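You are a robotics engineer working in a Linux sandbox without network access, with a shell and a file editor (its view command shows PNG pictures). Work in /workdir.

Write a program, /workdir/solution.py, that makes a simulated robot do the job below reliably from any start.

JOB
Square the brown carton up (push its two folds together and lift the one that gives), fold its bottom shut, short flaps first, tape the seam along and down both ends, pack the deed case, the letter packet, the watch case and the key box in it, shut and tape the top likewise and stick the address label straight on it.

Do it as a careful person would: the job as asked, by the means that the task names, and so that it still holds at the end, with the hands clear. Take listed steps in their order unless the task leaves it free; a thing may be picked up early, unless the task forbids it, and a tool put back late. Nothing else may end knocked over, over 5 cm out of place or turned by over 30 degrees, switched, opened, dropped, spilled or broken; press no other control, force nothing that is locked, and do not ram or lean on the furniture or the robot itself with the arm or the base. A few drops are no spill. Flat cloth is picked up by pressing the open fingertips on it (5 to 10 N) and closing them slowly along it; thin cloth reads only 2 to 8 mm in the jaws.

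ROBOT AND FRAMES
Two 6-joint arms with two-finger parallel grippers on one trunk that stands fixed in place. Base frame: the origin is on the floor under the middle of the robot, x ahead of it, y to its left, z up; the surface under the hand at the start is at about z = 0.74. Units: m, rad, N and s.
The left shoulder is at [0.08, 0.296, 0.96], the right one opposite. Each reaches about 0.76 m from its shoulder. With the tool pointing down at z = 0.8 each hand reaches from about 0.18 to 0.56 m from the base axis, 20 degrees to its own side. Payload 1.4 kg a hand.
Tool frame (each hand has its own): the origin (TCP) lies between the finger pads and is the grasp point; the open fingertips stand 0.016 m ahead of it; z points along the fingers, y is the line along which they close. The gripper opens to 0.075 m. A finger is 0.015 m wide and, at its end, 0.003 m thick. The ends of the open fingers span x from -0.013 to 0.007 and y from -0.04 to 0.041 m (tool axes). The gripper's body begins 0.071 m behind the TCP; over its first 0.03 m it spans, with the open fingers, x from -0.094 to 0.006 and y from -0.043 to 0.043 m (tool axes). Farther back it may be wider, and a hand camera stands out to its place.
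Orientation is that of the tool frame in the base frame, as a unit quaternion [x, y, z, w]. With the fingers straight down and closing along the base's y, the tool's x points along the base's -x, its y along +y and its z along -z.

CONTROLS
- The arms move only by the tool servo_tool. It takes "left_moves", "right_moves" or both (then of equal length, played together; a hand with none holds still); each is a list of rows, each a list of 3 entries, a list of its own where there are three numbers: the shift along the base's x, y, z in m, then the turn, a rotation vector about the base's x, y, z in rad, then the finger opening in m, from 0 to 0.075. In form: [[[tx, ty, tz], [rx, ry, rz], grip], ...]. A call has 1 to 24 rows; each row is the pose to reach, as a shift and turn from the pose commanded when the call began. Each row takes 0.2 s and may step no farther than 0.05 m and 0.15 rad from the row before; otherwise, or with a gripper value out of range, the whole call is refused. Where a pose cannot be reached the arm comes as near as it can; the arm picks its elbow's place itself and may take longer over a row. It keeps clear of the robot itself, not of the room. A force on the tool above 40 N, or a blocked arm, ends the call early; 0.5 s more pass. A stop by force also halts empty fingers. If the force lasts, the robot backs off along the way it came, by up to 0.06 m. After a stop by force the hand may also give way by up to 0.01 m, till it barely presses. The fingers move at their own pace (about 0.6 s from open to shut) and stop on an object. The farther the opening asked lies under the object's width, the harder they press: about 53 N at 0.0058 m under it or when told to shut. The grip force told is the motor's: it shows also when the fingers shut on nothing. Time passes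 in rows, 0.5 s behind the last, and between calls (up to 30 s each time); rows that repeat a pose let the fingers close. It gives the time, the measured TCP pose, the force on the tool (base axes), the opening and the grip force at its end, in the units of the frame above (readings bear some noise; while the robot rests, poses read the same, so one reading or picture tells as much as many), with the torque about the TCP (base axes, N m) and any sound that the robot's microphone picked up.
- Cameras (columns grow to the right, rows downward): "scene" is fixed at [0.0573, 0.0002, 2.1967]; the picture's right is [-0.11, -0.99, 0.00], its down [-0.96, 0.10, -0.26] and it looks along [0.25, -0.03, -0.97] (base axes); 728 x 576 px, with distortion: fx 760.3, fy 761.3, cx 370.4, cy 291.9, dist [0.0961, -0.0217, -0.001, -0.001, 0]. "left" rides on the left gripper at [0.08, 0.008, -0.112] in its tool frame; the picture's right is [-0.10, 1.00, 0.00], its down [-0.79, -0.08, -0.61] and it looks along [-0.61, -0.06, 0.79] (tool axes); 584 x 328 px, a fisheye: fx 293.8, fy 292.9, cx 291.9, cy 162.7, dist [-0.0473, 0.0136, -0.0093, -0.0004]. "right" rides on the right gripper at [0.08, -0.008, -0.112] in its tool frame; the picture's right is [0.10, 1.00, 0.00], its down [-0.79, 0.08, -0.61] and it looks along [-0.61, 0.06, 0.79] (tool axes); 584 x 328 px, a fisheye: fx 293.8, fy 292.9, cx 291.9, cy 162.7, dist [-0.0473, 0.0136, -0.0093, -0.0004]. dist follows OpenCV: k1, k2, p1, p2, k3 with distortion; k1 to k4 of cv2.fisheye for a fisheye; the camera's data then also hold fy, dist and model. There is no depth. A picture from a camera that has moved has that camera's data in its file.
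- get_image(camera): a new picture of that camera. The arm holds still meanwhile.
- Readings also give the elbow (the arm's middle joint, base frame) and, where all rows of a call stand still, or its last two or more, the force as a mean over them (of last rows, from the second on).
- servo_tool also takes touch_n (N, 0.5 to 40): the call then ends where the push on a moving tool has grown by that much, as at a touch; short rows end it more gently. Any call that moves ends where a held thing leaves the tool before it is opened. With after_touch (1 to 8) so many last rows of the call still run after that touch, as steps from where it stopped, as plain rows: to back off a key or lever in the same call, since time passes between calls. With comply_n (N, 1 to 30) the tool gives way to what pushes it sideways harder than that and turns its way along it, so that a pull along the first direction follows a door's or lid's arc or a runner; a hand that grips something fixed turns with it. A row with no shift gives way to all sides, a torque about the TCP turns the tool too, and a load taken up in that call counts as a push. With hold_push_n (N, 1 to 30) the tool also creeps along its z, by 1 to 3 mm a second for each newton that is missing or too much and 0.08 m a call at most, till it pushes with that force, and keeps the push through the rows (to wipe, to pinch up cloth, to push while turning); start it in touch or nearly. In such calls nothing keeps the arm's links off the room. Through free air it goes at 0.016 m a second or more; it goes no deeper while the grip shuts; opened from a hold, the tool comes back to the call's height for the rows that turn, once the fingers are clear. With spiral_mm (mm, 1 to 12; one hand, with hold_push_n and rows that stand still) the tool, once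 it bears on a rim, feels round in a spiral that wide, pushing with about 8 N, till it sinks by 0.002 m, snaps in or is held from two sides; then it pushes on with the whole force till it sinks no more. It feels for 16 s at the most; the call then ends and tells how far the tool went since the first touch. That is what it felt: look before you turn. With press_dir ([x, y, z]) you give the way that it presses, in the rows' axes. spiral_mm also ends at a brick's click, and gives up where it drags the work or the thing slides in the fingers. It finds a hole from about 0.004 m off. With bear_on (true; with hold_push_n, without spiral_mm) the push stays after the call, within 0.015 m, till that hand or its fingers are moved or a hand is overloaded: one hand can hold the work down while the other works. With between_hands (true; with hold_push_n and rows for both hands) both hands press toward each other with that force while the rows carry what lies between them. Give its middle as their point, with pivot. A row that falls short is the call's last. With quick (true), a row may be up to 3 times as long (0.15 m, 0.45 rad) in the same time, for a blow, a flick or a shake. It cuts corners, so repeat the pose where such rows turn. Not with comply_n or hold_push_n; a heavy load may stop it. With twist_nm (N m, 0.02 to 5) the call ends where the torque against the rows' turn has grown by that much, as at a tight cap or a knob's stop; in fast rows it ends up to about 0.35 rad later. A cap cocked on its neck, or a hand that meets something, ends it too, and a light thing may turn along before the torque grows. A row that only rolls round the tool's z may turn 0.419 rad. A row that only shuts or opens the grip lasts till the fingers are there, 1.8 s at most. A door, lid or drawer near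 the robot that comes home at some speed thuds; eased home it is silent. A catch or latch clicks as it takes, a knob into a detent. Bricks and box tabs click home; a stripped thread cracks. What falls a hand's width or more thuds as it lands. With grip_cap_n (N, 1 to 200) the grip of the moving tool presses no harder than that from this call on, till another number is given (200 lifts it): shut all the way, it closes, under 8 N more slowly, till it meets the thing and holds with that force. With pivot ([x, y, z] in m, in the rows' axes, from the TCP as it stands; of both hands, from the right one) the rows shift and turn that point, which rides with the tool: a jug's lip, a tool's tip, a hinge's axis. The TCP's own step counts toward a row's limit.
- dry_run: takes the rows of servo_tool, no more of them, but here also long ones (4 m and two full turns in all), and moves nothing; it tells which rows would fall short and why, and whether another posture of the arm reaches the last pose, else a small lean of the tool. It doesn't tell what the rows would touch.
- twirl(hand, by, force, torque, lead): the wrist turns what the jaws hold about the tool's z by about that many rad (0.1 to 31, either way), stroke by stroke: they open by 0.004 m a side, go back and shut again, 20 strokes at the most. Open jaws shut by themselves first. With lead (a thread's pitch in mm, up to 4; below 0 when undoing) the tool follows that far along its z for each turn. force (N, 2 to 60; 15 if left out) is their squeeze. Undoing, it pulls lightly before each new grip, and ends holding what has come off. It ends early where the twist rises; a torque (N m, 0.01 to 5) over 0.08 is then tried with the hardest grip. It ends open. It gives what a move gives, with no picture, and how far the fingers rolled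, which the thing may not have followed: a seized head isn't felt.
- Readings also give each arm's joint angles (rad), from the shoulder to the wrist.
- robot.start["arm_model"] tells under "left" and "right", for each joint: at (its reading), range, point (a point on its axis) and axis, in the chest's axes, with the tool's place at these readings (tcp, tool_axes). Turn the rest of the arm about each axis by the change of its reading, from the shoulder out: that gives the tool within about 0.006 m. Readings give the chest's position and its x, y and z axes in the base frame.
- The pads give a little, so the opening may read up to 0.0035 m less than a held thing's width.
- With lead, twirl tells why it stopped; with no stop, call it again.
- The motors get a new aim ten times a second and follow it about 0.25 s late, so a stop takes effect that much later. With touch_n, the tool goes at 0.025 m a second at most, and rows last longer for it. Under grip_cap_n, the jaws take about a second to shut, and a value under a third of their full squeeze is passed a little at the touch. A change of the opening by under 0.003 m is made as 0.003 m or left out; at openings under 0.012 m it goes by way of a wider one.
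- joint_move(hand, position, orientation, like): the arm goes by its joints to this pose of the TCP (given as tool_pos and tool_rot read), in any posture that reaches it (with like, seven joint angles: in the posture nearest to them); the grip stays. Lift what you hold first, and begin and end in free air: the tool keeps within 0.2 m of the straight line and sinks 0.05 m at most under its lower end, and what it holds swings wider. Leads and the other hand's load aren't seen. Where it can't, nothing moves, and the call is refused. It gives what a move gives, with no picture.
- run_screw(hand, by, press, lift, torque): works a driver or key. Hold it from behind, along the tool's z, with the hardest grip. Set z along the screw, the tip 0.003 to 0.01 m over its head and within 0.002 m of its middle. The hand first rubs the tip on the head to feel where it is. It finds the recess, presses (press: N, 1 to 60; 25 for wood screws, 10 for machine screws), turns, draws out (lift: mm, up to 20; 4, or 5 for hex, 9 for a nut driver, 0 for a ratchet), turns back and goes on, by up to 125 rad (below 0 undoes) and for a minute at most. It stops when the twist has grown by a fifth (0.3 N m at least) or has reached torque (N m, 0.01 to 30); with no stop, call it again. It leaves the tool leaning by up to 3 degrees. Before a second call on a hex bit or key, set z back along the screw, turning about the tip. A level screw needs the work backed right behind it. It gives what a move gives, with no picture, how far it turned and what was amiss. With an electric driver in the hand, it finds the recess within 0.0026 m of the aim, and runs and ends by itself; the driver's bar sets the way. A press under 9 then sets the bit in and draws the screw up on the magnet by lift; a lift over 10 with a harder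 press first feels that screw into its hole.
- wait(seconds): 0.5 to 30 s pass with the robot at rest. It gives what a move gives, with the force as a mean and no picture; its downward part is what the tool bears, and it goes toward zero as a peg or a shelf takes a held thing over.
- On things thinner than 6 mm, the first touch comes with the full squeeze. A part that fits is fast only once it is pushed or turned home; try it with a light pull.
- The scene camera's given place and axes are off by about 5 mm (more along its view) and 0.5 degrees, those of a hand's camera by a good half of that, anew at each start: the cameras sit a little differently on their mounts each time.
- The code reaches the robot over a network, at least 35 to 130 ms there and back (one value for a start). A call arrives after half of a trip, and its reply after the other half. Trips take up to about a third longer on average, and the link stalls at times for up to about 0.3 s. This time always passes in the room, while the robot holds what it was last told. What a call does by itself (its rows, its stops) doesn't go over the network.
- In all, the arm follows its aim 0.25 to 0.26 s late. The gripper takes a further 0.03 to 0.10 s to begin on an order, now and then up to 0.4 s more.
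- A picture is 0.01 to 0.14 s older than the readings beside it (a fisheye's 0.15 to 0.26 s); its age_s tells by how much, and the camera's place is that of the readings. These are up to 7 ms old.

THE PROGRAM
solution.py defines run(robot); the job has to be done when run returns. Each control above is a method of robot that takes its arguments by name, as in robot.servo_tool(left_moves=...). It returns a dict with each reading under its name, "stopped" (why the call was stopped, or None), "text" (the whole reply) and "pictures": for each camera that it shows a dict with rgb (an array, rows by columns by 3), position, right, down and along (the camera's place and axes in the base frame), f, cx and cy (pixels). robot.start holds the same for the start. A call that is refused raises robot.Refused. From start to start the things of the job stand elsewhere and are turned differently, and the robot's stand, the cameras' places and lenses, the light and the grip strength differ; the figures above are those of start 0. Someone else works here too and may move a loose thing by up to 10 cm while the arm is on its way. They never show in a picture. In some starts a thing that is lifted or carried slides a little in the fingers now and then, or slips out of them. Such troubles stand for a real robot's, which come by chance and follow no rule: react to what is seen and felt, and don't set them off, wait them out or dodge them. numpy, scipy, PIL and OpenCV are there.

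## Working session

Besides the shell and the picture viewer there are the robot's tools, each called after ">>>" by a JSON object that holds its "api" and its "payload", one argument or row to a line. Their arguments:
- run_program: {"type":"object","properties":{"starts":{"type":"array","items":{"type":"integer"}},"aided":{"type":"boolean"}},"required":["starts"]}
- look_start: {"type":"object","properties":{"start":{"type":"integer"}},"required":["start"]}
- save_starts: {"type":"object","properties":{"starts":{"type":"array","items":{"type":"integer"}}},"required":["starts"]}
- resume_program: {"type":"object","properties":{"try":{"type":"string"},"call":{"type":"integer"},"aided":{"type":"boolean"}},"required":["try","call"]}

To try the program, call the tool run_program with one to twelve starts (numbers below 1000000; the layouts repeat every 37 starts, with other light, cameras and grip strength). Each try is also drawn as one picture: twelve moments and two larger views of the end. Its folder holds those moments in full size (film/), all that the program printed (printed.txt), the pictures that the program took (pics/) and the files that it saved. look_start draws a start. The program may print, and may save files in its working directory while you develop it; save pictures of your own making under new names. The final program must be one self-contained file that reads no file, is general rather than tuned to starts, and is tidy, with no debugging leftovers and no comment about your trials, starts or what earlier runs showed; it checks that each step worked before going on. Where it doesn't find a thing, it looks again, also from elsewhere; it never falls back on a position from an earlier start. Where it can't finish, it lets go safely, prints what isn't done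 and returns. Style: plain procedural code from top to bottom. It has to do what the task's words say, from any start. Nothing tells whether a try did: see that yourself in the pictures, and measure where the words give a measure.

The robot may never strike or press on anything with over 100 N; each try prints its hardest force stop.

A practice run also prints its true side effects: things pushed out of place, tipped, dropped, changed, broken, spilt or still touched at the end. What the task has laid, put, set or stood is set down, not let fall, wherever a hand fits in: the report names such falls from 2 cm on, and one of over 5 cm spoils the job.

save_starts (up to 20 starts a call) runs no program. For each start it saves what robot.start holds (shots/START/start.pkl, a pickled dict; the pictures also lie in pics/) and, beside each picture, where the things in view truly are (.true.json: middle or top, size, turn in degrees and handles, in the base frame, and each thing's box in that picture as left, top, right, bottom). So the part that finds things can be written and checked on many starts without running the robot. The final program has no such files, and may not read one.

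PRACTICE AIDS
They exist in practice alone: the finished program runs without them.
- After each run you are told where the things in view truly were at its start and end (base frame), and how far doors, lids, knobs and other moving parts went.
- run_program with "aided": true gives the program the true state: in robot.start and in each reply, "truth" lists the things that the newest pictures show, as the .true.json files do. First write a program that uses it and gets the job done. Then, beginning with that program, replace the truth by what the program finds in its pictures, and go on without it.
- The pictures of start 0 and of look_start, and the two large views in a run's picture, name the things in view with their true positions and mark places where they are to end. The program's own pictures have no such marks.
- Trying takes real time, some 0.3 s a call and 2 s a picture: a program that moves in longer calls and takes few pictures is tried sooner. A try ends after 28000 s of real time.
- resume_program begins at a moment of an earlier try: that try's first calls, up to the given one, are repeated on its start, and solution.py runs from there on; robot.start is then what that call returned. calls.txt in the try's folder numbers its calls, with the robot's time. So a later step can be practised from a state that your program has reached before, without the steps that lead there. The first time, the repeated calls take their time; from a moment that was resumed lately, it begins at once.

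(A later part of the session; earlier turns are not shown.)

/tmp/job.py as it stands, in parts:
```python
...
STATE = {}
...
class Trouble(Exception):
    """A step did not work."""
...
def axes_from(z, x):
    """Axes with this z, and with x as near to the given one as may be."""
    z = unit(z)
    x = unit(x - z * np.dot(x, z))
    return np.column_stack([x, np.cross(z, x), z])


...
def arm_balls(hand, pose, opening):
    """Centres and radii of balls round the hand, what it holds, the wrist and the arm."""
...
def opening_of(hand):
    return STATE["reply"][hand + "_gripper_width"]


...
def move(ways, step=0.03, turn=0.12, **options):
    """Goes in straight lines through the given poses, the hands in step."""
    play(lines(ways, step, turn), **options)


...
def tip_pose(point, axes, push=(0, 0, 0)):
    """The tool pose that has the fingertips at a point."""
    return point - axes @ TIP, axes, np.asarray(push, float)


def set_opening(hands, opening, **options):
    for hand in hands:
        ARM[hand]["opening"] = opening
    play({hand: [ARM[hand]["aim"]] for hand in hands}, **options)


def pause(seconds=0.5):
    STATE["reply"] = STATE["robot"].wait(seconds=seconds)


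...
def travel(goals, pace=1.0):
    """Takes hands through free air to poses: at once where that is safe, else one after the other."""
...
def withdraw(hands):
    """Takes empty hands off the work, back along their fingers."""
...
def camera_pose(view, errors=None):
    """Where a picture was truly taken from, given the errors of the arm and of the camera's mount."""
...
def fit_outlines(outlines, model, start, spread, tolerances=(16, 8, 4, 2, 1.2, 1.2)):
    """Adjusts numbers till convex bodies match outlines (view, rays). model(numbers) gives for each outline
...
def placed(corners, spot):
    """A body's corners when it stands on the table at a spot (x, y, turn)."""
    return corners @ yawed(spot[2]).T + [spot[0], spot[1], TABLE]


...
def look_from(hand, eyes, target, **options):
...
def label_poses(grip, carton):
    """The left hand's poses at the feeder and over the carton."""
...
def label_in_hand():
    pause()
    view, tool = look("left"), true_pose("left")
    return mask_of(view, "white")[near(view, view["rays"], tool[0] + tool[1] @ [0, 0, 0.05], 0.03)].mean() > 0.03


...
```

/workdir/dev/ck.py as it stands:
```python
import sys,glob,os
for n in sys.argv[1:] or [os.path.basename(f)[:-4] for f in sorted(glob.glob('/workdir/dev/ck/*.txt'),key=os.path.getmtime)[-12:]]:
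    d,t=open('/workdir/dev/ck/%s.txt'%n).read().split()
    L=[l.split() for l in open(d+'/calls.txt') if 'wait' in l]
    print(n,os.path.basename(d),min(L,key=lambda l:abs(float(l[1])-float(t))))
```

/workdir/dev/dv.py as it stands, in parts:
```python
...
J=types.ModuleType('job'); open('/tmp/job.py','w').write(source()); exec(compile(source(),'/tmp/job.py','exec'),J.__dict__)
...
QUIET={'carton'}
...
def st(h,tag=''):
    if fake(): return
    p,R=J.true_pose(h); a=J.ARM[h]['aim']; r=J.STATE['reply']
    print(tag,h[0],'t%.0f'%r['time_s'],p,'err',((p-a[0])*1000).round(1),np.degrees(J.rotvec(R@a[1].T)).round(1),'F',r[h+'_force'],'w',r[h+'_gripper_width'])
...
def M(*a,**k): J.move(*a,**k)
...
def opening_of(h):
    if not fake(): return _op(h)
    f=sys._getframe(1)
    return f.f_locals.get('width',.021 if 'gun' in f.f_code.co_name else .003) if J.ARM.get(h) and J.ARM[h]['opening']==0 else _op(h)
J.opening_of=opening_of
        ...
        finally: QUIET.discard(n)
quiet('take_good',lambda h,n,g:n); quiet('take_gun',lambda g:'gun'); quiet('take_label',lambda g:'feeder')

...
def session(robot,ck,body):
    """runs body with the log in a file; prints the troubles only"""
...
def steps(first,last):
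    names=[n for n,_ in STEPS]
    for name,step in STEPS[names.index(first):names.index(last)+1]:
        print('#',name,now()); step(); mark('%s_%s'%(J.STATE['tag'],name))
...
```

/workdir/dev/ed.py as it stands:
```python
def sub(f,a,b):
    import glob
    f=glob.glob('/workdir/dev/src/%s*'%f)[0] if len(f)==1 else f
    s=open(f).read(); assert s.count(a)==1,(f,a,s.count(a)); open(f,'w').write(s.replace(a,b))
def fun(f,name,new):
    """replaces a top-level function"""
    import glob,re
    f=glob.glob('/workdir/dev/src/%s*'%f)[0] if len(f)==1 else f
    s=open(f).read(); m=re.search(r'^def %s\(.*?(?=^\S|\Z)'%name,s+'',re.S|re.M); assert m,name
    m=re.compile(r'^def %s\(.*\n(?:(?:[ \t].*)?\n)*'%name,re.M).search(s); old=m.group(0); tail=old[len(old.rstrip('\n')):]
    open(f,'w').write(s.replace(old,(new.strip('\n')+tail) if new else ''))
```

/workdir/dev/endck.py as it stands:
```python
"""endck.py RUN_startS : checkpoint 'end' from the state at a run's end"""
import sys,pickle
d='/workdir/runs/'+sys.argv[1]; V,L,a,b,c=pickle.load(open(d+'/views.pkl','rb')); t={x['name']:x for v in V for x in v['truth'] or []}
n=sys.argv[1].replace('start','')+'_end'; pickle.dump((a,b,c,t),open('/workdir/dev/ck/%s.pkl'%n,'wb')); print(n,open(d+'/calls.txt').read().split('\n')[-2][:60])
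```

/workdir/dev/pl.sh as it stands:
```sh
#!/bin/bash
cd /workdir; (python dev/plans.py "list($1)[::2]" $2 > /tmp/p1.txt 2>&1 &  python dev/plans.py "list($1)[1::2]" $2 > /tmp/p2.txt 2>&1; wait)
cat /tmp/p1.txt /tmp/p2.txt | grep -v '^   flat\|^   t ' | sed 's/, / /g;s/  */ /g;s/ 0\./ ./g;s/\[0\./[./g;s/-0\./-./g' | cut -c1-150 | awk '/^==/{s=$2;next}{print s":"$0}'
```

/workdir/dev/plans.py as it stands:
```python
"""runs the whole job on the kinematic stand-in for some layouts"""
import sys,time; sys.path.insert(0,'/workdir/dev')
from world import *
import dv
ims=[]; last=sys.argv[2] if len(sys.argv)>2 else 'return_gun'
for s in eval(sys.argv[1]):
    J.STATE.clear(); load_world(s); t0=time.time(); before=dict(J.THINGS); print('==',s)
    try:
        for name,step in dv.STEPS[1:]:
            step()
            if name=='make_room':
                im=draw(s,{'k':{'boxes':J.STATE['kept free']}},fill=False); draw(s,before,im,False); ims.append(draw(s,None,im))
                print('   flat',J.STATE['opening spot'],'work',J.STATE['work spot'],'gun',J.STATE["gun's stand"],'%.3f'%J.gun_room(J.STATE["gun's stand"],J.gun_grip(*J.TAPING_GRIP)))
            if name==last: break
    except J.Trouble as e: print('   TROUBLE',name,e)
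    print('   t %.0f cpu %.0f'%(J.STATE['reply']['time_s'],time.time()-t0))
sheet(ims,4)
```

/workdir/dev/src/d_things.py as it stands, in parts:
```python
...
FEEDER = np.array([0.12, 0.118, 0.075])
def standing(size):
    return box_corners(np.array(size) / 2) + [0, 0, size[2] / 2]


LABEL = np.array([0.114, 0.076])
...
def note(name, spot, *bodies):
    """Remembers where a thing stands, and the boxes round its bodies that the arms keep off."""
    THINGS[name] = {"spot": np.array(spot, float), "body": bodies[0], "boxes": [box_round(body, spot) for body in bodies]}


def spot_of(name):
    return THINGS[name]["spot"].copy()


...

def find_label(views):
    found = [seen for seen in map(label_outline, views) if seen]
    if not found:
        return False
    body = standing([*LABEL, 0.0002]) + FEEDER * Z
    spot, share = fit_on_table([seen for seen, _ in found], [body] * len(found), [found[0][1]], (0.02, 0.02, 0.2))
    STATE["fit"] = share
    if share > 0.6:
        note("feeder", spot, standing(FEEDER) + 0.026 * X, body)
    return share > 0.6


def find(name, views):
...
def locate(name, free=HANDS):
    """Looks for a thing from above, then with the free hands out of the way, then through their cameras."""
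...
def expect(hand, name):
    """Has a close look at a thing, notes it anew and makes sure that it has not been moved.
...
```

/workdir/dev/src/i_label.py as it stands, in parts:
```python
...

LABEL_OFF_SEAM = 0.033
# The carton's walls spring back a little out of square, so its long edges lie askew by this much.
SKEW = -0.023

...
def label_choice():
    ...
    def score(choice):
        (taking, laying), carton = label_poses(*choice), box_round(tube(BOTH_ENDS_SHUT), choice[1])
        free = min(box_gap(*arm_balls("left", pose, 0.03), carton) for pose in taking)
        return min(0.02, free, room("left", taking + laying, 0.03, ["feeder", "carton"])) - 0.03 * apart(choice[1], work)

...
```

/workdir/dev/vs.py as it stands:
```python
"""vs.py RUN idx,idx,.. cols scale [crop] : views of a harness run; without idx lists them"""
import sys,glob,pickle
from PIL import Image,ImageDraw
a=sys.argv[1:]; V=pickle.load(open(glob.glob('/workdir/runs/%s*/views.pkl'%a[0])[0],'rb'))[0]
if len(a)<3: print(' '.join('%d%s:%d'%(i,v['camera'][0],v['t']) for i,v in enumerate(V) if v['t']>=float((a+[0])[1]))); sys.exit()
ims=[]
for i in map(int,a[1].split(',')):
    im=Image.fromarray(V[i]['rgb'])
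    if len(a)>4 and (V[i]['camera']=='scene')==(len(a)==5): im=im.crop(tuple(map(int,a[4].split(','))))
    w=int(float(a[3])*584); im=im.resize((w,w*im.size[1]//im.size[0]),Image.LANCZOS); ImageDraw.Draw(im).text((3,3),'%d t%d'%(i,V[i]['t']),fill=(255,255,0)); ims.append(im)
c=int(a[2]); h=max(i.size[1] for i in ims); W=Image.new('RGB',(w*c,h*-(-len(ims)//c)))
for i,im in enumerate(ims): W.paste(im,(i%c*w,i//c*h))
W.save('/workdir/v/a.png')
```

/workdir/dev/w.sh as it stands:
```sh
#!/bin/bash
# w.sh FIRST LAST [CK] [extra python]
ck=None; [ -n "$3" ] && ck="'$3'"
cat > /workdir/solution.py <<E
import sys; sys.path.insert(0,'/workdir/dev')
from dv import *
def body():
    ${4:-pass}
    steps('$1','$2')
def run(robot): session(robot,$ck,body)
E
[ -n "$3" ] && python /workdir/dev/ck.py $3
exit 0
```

>>> {"api": "resume_program", "payload": {
  "try": "153_start155",
  "call": 633,
  "aided": true
}}

```text
start 155: the program ran to its end; ended at 1147 s after 30 calls; force stops 0; side effects: none; picture: runs/156_start155/film.png
truly, at the start (base frame, m): brown carton middle [0.482, 0.15, 0.742], turned -69.0 degrees; deed case middle [0.534, -0.458, 0.758], turned 14.0 degrees; brown carton inside top [0.44, 0.134, 0.823], turned -69.0 degrees; letter packet middle [0.465, 0.372, 0.752], turned 34.0 degrees; watch case middle [0.445, 0.5, 0.756], turned -46.0 degrees; key box middle [0.639, 0.29, 0.753], turned 50.0 degrees; address label middle [0.732, 0.355, 0.815], turned -85.0 degrees; brown carton back bottom flap middle [0.453, -0.032, 0.751], turned to 0.0 degrees (shut 90.0, open 0.0); brown carton front bottom flap middle [0.396, 0.118, 0.742], turned to 0.0 degrees (shut 90.0, open 0.0); brown carton left bottom flap middle [0.386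, 0.157, 0.748], turned to 0.0 degrees (shut 90.0, open 0.0); brown carton left wall middle [0.468, 0.188, 0.748], turned to 2.0 degrees (shut 90.0, open 0.0); brown carton back wall middle [0.538, 0.001, 0.751], turned to 178.0 degrees (shut 90.0, open 0.0); brown carton left top flap middle [0.549, 0.219, 0.748], turned to 0.0 degrees (shut 90.0, open 0.0); brown carton front top flap middle [0.567, 0.183, 0.742], turned to 0.0 degrees (shut 90.0, open 0.0); brown carton back top flap middle [0.624, 0.033, 0.751], turned to 0.0 degrees (shut 90.0, open 0.0); red tape gun middle [0.596, -0.216, 0.769], turned 21.0 degrees
truly, at the end (base frame, m): brown carton middle [0.503, -0.001, 0.792], turned -92.0 degrees; address label middle [0.736, 0.356, 0.815], turned -85.0 degrees; brown carton right top flap middle [0.417, -0.082, 0.839], turned to 90.0 degrees (shut 90.0, open 0.0); brown carton right wall middle [0.417, -0.123, 0.792], turned to 87.6 degrees (shut 90.0, open 0.0); label feeder middle [0.76, 0.358, 0.777], turned -86.0 degrees; brown carton front top flap middle [0.462, 0.001, 0.843], turned to 90.3 degrees (shut 90.0, open 0.0); brown carton back top flap middle [0.38, -0.003, 0.843], turned to 90.3 degrees (shut 90.0, open 0.0); brown carton back wall middle [0.339, -0.002, 0.792], turned to 92.4 degrees (shut 90.0, open 0.0); brown carton left top flap middle [0.425, 0.081, 0.832], turned to 100.3 degrees (shut 90.0, open 0.0); red tape gun middle [0.379, -0.431, 0.769], turned 51.0 degrees; brown carton left wall middle [0.424, 0.121, 0.792], turned to 87.6 degrees (shut 90.0, open 0.0); leaflet middle [0.887, -0.016, 0.873], turned -92.0 degrees
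truly, parts that move: brown carton back bottom flap turns from 90 (shut) to 0 (open) degrees: 0 at the start, 0 to 0 on the way, 0 at the end; brown carton front bottom flap turns from 90 (shut) to 0 (open) degrees: 0 at the start, 0 to 0 on the way, 0 at the end; brown carton left bottom flap turns from 90 (shut) to 0 (open) degrees: 0 at the start, 0 to 0 on the way, 0 at the end; brown carton left wall turns from 90 (shut) to 0 (open) degrees: 2 at the start, 2 to 87.6 on the way, 87.6 at the end; brown carton back wall turns from 90 (shut) to 0 (open) degrees: 178 at the start, 92.4 to 178 on the way, 92.4 at the end; brown carton left top flap turns from 90 (shut) to 0 (open) degrees: 0 at the start, 0 to 100.3 on the way, 100.3 at the end; brown carton front top flap turns from 90 (shut) to 0 (open) degrees: 0 at the start, 0 to 90.3 on the way, 90.3 at the end; brown carton back top flap turns from 90 (shut) to 0 (open) degrees: 0 at the start, 0 to 90.3 on the way, 90.3 at the end
# END t1147
```

```bash
cd /workdir && cat runs/156_start155/log.txt | cut -c1-200; python3 dev/vs.py 156_
```

```text
before l t1118 [0.626 0.358 0.841] err [-1.1  3.  -4. ] [-0.8  0.  -1.5] F [-0.7, 0.3, 1.4] w 0.0297
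[-0.195  0.813  1.969 -0.846  1.447  1.532]
in l t1121 [0.657 0.361 0.829] err [-0.1  2.9 -3.1] [-0.7 -0.2 -1.8] F [-0.6, -1.0, 1.1] w 0.0297
 [-0.6, -1.0, 1.1] 0.0297 [{'centre': [0.732, 0.355, 0.815], 'yaw': -85.0, 'tilt': 0, 'foot_top_z': [0.814, 0.816]}]
in l t1124 [0.672 0.364 0.823] err [-0.5  4.4 -2.7] [-0.6 -0.2 -1.7] F [-0.2, -1.3, 0.2] w 0.0297
 [-0.2, -1.3, 0.2] 0.0297 [{'centre': [0.732, 0.355, 0.815], 'yaw': -85.0, 'tilt': 0, 'foot_top_z': [0.814, 0.816]}]
shut l t1125 [0.675 0.364 0.829] err [2.6 4.4 4.1] [ 0.1 -2.1 -1.6] F [-4.4, -0.1, 3.1] w 0.0003
shut l t1126 [0.675 0.364 0.829] err [2.6 4.4 4.1] [ 0.1 -2.1 -1.6] F [-4.2, 0.8, 2.6] w 0.0003
 [-4.2, 0.8, 2.6] 0.0003 [{'centre': [0.736, 0.356, 0.822], 'yaw': -85.0, 'tilt': 0, 'foot_top_z': [0.815, 0.829]}]
before l t1130 [0.644 0.359 0.842] err [ 1.3  3.7 -3. ] [-0.7 -0.4 -1.4] F [-1.0, 0.4, 0.4] w 0.0304
[-0.187  0.853  1.88  -0.805  1.456  1.536]
in l t1133 [0.673 0.361 0.829] err [-0.1  3.2 -3.1] [-0.6 -0.3 -1.5] F [-1.3, 0.4, 0.5] w 0.0304
 [-1.3, 0.4, 0.5] 0.0304 [{'centre': [0.735, 0.356, 0.815], 'yaw': -85.0, 'tilt': 0, 'foot_top_z': [0.815, 0.816]}]
in l t1136 [0.689 0.363 0.821] err [-0.1  3.8 -3.8] [-0.6 -0.3 -1.5] F [-0.7, 0.1, 0.4] w 0.0304
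 [-0.7, 0.1, 0.4] 0.0304 [{'centre': [0.735, 0.356, 0.815], 'yaw': -85.0, 'tilt': 0, 'foot_top_z': [0.815, 0.816]}]
shut l t1137 [0.688 0.361 0.822] err [-1.3  2.  -3.6] [-0.4  0.2 -2.6] F [-7.4, -0.3, 2.5] w 0.0076
shut l t1138 [0.688 0.361 0.822] err [-1.3  2.  -3.7] [-0.3  0.2 -2.7] F [-7.8, 0.9, 0.7] w 0.0076
 [-7.8, 0.9, 0.7] 0.0076 [{'centre': [0.737, 0.356, 0.818], 'yaw': -85.0, 'tilt': 0, 'foot_top_z': [0.815, 0.821]}]
up l t1141 [0.682 0.362 0.826] err [ -6.2   2.9 -27.4] [-0.4  4.5 -1.2] F [5.0, 0.4, -8.2] w 0.0073
 [5.0, 0.4, -8.2] 0.0073 [{'centre': [0.732, 0.354, 0.819], 'yaw': -84.0, 'tilt': 1, 'foot_top_z': [0.815, 0.822]}]
# END t1147
0l:1121 1l:1123 2l:1125 3l:1133 4l:1135 5l:1138 6l:1141
```

```bash
cd /workdir && python3 dev/vs.py 156_ 0,1,2,4,5,6 3 1 180,40,420,220 x
```

```text
(no output)
```

View /workdir/v/a.png

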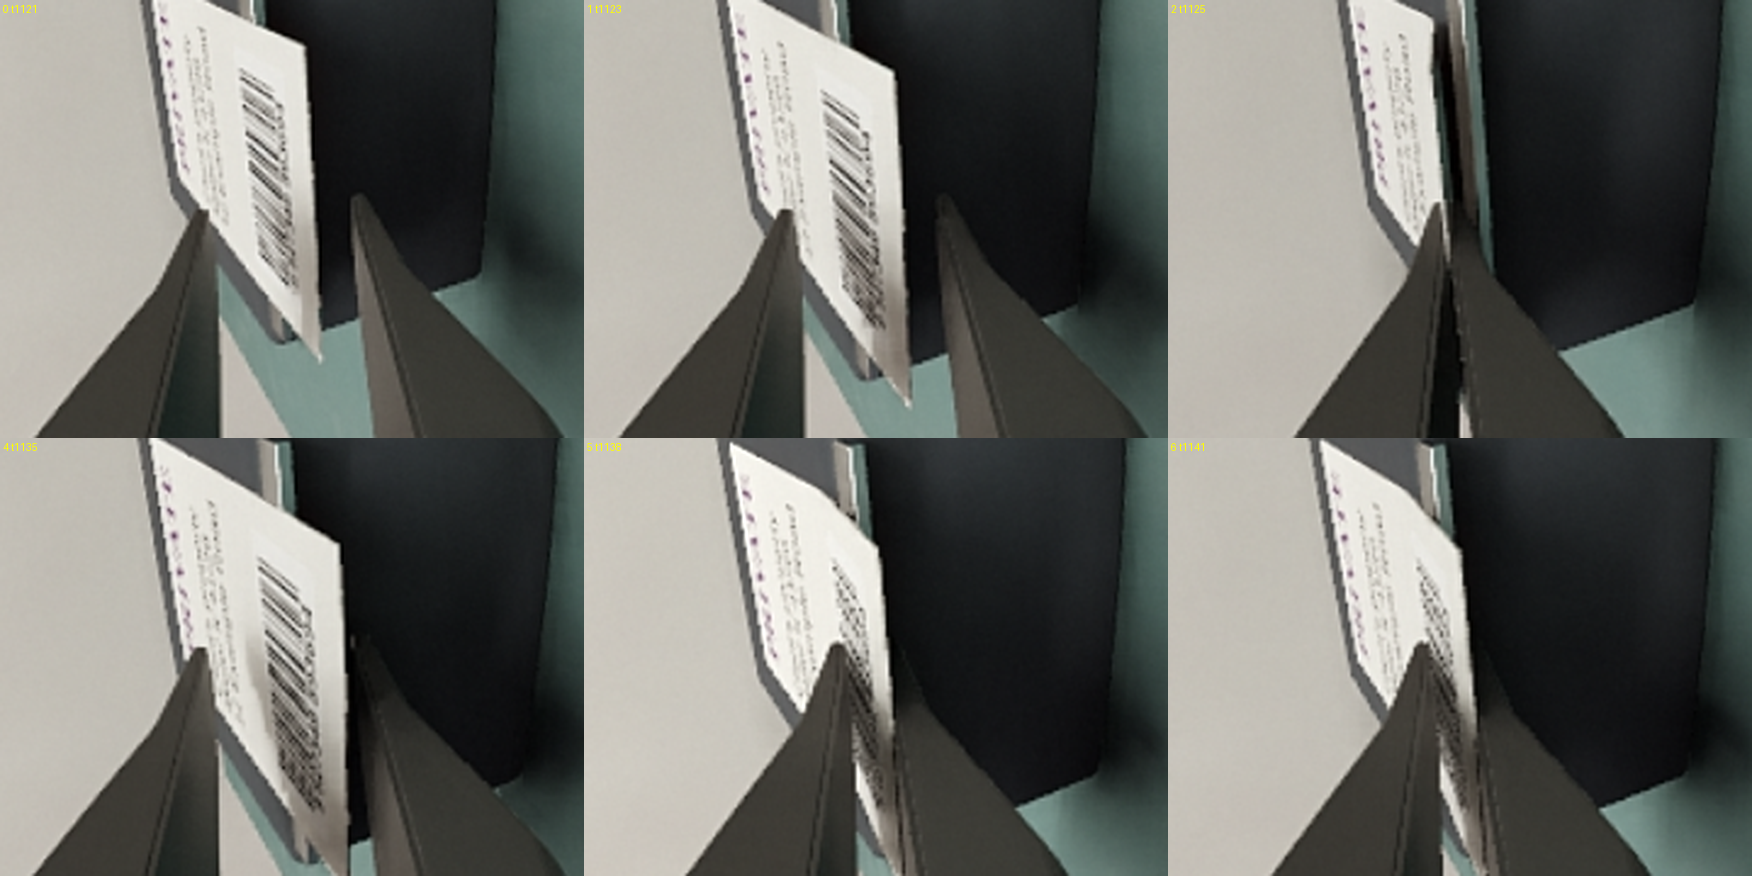

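```bash
cd /workdir && python3 - <<'E'
import sys; sys.path.insert(0,'dev')
from ed import *
fun('d','find_label','''
def find_label(views):
    body = standing([*LABEL, 0.0002]) + FEEDER * Z
    for seen, spot in filter(None, map(label_outline, views)):
        camera, spread = camera_pose(seen[0]), (0.02, 0.02, 0.2, 0.015 if seen[0]["camera"] in HANDS else 0.001)
        spot, (miss,), _ = fit_outlines([seen], lambda spot: [(camera, placed(body + spot[3] * Z, spot))], [*spot, 0], spread)
        STATE["fit"] = (abs(miss) < 1.5).mean()
        if (abs(miss) < 1.5).mean() > 0.6:
            note("feeder", spot[:3], standing(FEEDER) + 0.026 * X, body)
            return True
    return False
''')
fun('i','take_label','''
def pinch_label(grip):
    """Shuts the jaws on the label's free end, and less far in if they catch the feeder's edge with it."""
    for _ in range(3):
        taking, _ = label_poses(grip, spot_of("carton"))
        move({"left": taking[1:2]}, 0.006)
        set_opening(["left"], 0)
        if opening_of("left") < 0.002:
            return move({"left": taking[2:]}, 0.005)
        set_opening(["left"], ROUND_LABEL)
        THINGS["feeder"]["spot"][:2] = placed(-0.007 * X, spot_of("feeder"))[:2]
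    raise Trouble("the jaws catch the feeder")


def take_label(grip):
    locate("feeder")
    eyes = [placed(np.array([back, 0, 0.22]), spot_of("feeder")) for back in (-0.17, -0.22, -0.27, -0.12)]
    set_opening(["left"], OPEN)
    if look_from("left", eyes, placed(FEEDER * Z - 0.02 * X, spot_of("feeder"))):
        expect("left", "feeder")
    taking, laying = label_poses(grip, spot_of("carton"))
    set_opening(["left"], ROUND_LABEL)
    travel({"left": taking[0]})
    pinch_label(grip)
    travel({"left": laying[0]}, 0.6)
    if not label_in_hand():
        raise Trouble("the label is not between the fingers")
''')
sub('i','LABEL_OFF_SEAM = 0.033\n','LABEL_OFF_SEAM = 0.033\nROUND_LABEL = 0.042\n')
sub('i','arm_balls("left", pose, 0.03)','arm_balls("left", pose, ROUND_LABEL)')
E
sed -n '/^def survey/,$p' dev/src/d_things.py; sed -n '/^def picking_poses/,/^def put_on_table/p' dev/src/h_goods.py; sed -n '/^def note(/,/^def rectangle/p' dev/src/d_things.py; sed -n '/^def take_gun/,/^def leave_gun/p' dev/src/g_tape.py
```

```text
def survey():
    park()
    view = look("scene")
    find_table(view)
    find_poster(view)
    find_lying_carton(view)
    for name in [name for name in (*GOODS, "gun", "feeder") if not find(name, [view])]:
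        locate(name)
def picking_poses(name, spot, grip):
    """From where the hand's camera sees one of the goods whole, down to the grip."""
    place, axes, _ = pose = on_good(name, spot, grip)
    return [shifted(pose, axes @ [0.03, 0, -0.08] + 0.025 * Z), shifted(pose, 0.03 * (Z - axes @ Z)), pose]


def gripped_as_meant(hand, name, grip):
    """Whether the hand's camera sees no bare table where the ends of the gripped good should be."""
    (length, _, height), meant, tool, view = size_of(name), on_good(name, np.zeros(3), plain(grip)), true_pose(hand), look(hand)
    ends = (placed(both_ends([(length / 2 - 0.016, 0, height)]), np.zeros(3)) - meant[0]) @ meant[1]
    patches = [mask_of(view, "table")[near(view, view["rays"], tool[0] + tool[1] @ end, 0.005)] for end in ends]
    STATE["fit"] = [(len(patch), int(patch.sum())) for patch in patches]
    return all(2 * patch.sum() <= len(patch) for patch in patches)


def take_good(hand, name, grip):
    park([other_hand(hand)])
    set_opening([hand], OPEN)
    travel({hand: picking_poses(name, spot_of(name), grip)[0]})
    expect(hand, name)
    poses, width = picking_poses(name, spot_of(name), grip), size_of(name)[1]
    move({hand: poses[1:2]}, 0.02, jaws={hand: opening_for(name, grip)})
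    move({hand: poses[2:]}, 0.015)
    set_opening([hand], 0, grip_cap_n=20)
    if opening_of(hand) > width + 0.003:
        pause(1.5)
    if abs(opening_of(hand) - width) > 0.005 or not gripped_as_meant(hand, name, grip):
        raise Trouble("the %s is not rightly between the fingers" % name)
    carry_good(hand, name, grip)
    move({hand: poses[1:2]}, 0.02)


def put_good(hand, name, poses, play_in_jaws=0.01):
    """Takes one of the goods down through some poses, lets go and comes back up."""
    move({hand: poses[:-1]}, 0.015)
    move({hand: poses[-1:]}, 0.008)
    set_opening([hand], min(OPEN, size_of(name)[1] + play_in_jaws), grip_cap_n=200)
    carry_nothing(hand)
    move({hand: poses[::-1]}, 0.015)


def put_on_table(hand, name, spot, grip):
def note(name, spot, *bodies):
    """Remembers where a thing stands, and the boxes round its bodies that the arms keep off."""
    THINGS[name] = {"spot": np.array(spot, float), "body": bodies[0], "boxes": [box_round(body, spot) for body in bodies]}


def spot_of(name):
    return THINGS[name]["spot"].copy()


def rectangle_round(points):
def take_gun(grip):
    """Picks the gun up."""
    set_opening(["right"], 0.06)
    travel({"right": gun_poses(spot_of("gun"), grip)[0]})
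    expect("right", "gun")
    poses = gun_poses(spot_of("gun"), grip)
    move({"right": poses[1:]}, 0.02)
    set_opening(["right"], 0)
    if abs(opening_of("right") + 0.001 - np.ptp(as_it_lies(HANDLE)[:, 1])) > 0.005:
        raise Trouble("the gun's handle is not between the fingers")
    STATE["gun's last spot"] = THINGS.pop("gun")["spot"]
    STATE.setdefault("gun's home", STATE["gun's last spot"])
    carry_gun(grip)
    move({"right": [shifted(poses[2], 0.06 * Z)]}, 0.02)


def leave_gun(spot, away):
```

```bash
cd /workdir && cat > solution.py <<'E'
import sys; sys.path.insert(0,'/workdir/dev')
from dv import *
def body():
    QUIET.add('table')
    A=J.axes_from([.2,0,-1],-X)
    J.travel({L:J.tip_pose(np.array([.45,.35,.80]),A)})
    try: M({L:[J.tip_pose(np.array([.45,.35,.72]),A)]},.015,touch_n=20)
    except J.Trouble as e: print(J.STATE['reply']['text'])
    st(L,'stop'); J.withdraw([L]); st(L,'after'); J.pause(); st(L,'after')
    steps('label','label')
def run(robot): session(robot,'153_155_tape2',body)
E
```

```text
(no output)
```

>>> {"api": "resume_program", "payload": {
  "try": "153_start155",
  "call": 633,
  "aided": true
}}

```text
start 155: the program ran to its end; ended at 1194 s after 42 calls; force stops 0; side effects: none; picture: runs/157_start155/film.png
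truly, at the start (base frame, m): brown carton middle [0.482, 0.15, 0.742], turned -69.0 degrees; deed case middle [0.534, -0.458, 0.758], turned 14.0 degrees; brown carton inside top [0.44, 0.134, 0.823], turned -69.0 degrees; letter packet middle [0.465, 0.372, 0.752], turned 34.0 degrees; watch case middle [0.445, 0.5, 0.756], turned -46.0 degrees; key box middle [0.639, 0.29, 0.753], turned 50.0 degrees; address label middle [0.732, 0.355, 0.815], turned -85.0 degrees; brown carton back bottom flap middle [0.453, -0.032, 0.751], turned to 0.0 degrees (shut 90.0, open 0.0); brown carton front bottom flap middle [0.396, 0.118, 0.742], turned to 0.0 degrees (shut 90.0, open 0.0); brown carton left bottom flap middle [0.386, 0.157, 0.748], turned to 0.0 degrees (shut 90.0, open 0.0); brown carton left wall middle [0.468, 0.188, 0.748], turned to 2.0 degrees (shut 90.0, open 0.0); brown carton back wall middle [0.538, 0.001, 0.751], turned to 178.0 degrees (shut 90.0, open 0.0); brown carton left top flap middle [0.549, 0.219, 0.748], turned to 0.0 degrees (shut 90.0, open 0.0); brown carton front top flap middle [0.567, 0.183, 0.742], turned to 0.0 degrees (shut 90.0, open 0.0); brown carton back top flap middle [0.624, 0.033, 0.751], turned to 0.0 degrees (shut 90.0, open 0.0); red tape gun middle [0.596, -0.216, 0.769], turned 21.0 degrees
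truly, at the end (base frame, m): brown carton middle [0.502, -0.001, 0.792], turned -92.0 degrees; address label middle [0.464, 0.007, 0.845], turned 180.0 degrees; red tape gun middle [0.379, -0.431, 0.769], turned 51.0 degrees
truly, parts that move: brown carton back bottom flap turns from 90 (shut) to 0 (open) degrees: 0 at the start, 0 to 0 on the way, 0 at the end; brown carton front bottom flap turns from 90 (shut) to 0 (open) degrees: 0 at the start, 0 to 0 on the way, 0 at the end; brown carton left bottom flap turns from 90 (shut) to 0 (open) degrees: 0 at the start, 0 to 0 on the way, 0 at the end; brown carton left wall turns from 90 (shut) to 0 (open) degrees: 2 at the start, 2 to 87.6 on the way, 87.6 at the end; brown carton back wall turns from 90 (shut) to 0 (open) degrees: 178 at the start, 92.4 to 178 on the way, 92.4 at the end; brown carton left top flap turns from 90 (shut) to 0 (open) degrees: 0 at the start, 0 to 100.3 on the way, 100.3 at the end; brown carton front top flap turns from 90 (shut) to 0 (open) degrees: 0 at the start, 0 to 90.3 on the way, 90.3 at the end; brown carton back top flap turns from 90 (shut) to 0 (open) degrees: 0 at the start, 0 to 90.3 on the way, 90.2 at the end
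# END t1194
```

```bash
cd /workdir && grep -v '^right_\|^chest\|^left_' runs/157_start155/log.txt | cut -c1-300; python3 dev/endck.py 157_start155
```

```text
   STOP t1120 row 6 (left hand): the force on the tool changed by as much as was asked run:11 body:7 send:229 l* [ -0.   4. -59.] F[-0.2, -0.5, 4.4]<-[-1.4, 0.1, 0.6] r [1. 1. 0.] F[-0.6, -0.4, -0.8]<-[1.5, 0.4, -0.3]
time_s: 1119.7
left joints allow a turn about the tool's z of: [1.92, -2.269]
stopped in row 6 (left hand): the force on the tool changed by as much as was asked; the commanded pose now lies on the row's line, as far along as the tool got
stop l t1120 [0.444 0.354 0.757] err [0. 0. 0.] [0. 0. 0.] F [-0.2, -0.5, 4.4] w 0.0495
after l t1125 [0.434 0.353 0.856] err [ 1.4 -1.  -1.4] [-0.3 -0.3 -0.1] F [-0.2, 0.7, -0.4] w 0.0696
after l t1126 [0.434 0.353 0.856] err [ 1.4 -0.9 -1.4] [-0.3 -0.3 -0.2] F [-0.2, -0.5, -1.5] w 0.0696
# label t1126
  label (0, 0.4, -1) [0. 0. 0.] 0.111 0.043
  carton t1126 90 [0.417 0.004 3.135] 0.99 [  0.587   0.692   7.076 200.   ] true None lt 100 rt 90 ft 90 bt 90
  find feeder scene [0.722 0.363 0.097] 0.98 err (array([-10.,   8.]), 1)
  find feeder left [0.73  0.367 0.096] 0.91 err (array([-2., 12.]), 0)
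  carton t1155 90 [0.415 0.003 3.139] 0.97 [  0.974   0.794  10.147 200.   ] true None lt 100 rt 90 ft 90 bt 90
  carton t1192 90 [0.416 0.004 3.142] 0.95 [  0.82    0.647   7.296 200.   ] true None
  share scene white 1.00
# END t1194
157_155_end 675 1193.6 s wait
```

```bash
cd /workdir && dev/pl.sh 'range(37)' 2>&1 | grep 'TROUB\|!!\|WARN\|Error' | head; dev/w.sh look_round return_gun
```

```text
0: !! t801 <lambda> the jaws catch the feeder take_label:2074 pinch_label:2062
0: TROUBLE label the jaws catch the feeder
2: WARN {('r' 'deed case'): (-.003 0 3)} make_room:2170 move_gun:1700 take_gun:1494
2: !! t818 <lambda> the jaws catch the feeder take_label:2074 pinch_label:2062
2: TROUBLE label the jaws catch the feeder
4: !! t808 <lambda> the jaws catch the feeder take_label:2074 pinch_label:2062
4: TROUBLE label the jaws catch the feeder
6: !! t799 <lambda> the jaws catch the feeder take_label:2074 pinch_label:2062
6: TROUBLE label the jaws catch the feeder
8: !! t823 <lambda> the jaws catch the feeder take_label:2074 pinch_label:2062
```

```bash
cd /workdir && python3 - <<'E'
import sys; sys.path.insert(0,'dev')
from ed import *
sub('/workdir/dev/dv.py',".021 if 'gun' in f.f_code.co_name else .003",".021 if 'gun' in f.f_code.co_name else 0 if 'label' in f.f_code.co_name else .003")
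E
(dev/pl.sh 'range(37)' 2>&1 | grep 'TROUB\|!!\|WARN\|Error' | head -20 > /tmp/fake.txt &) ; echo
```

```text
(no output)
```

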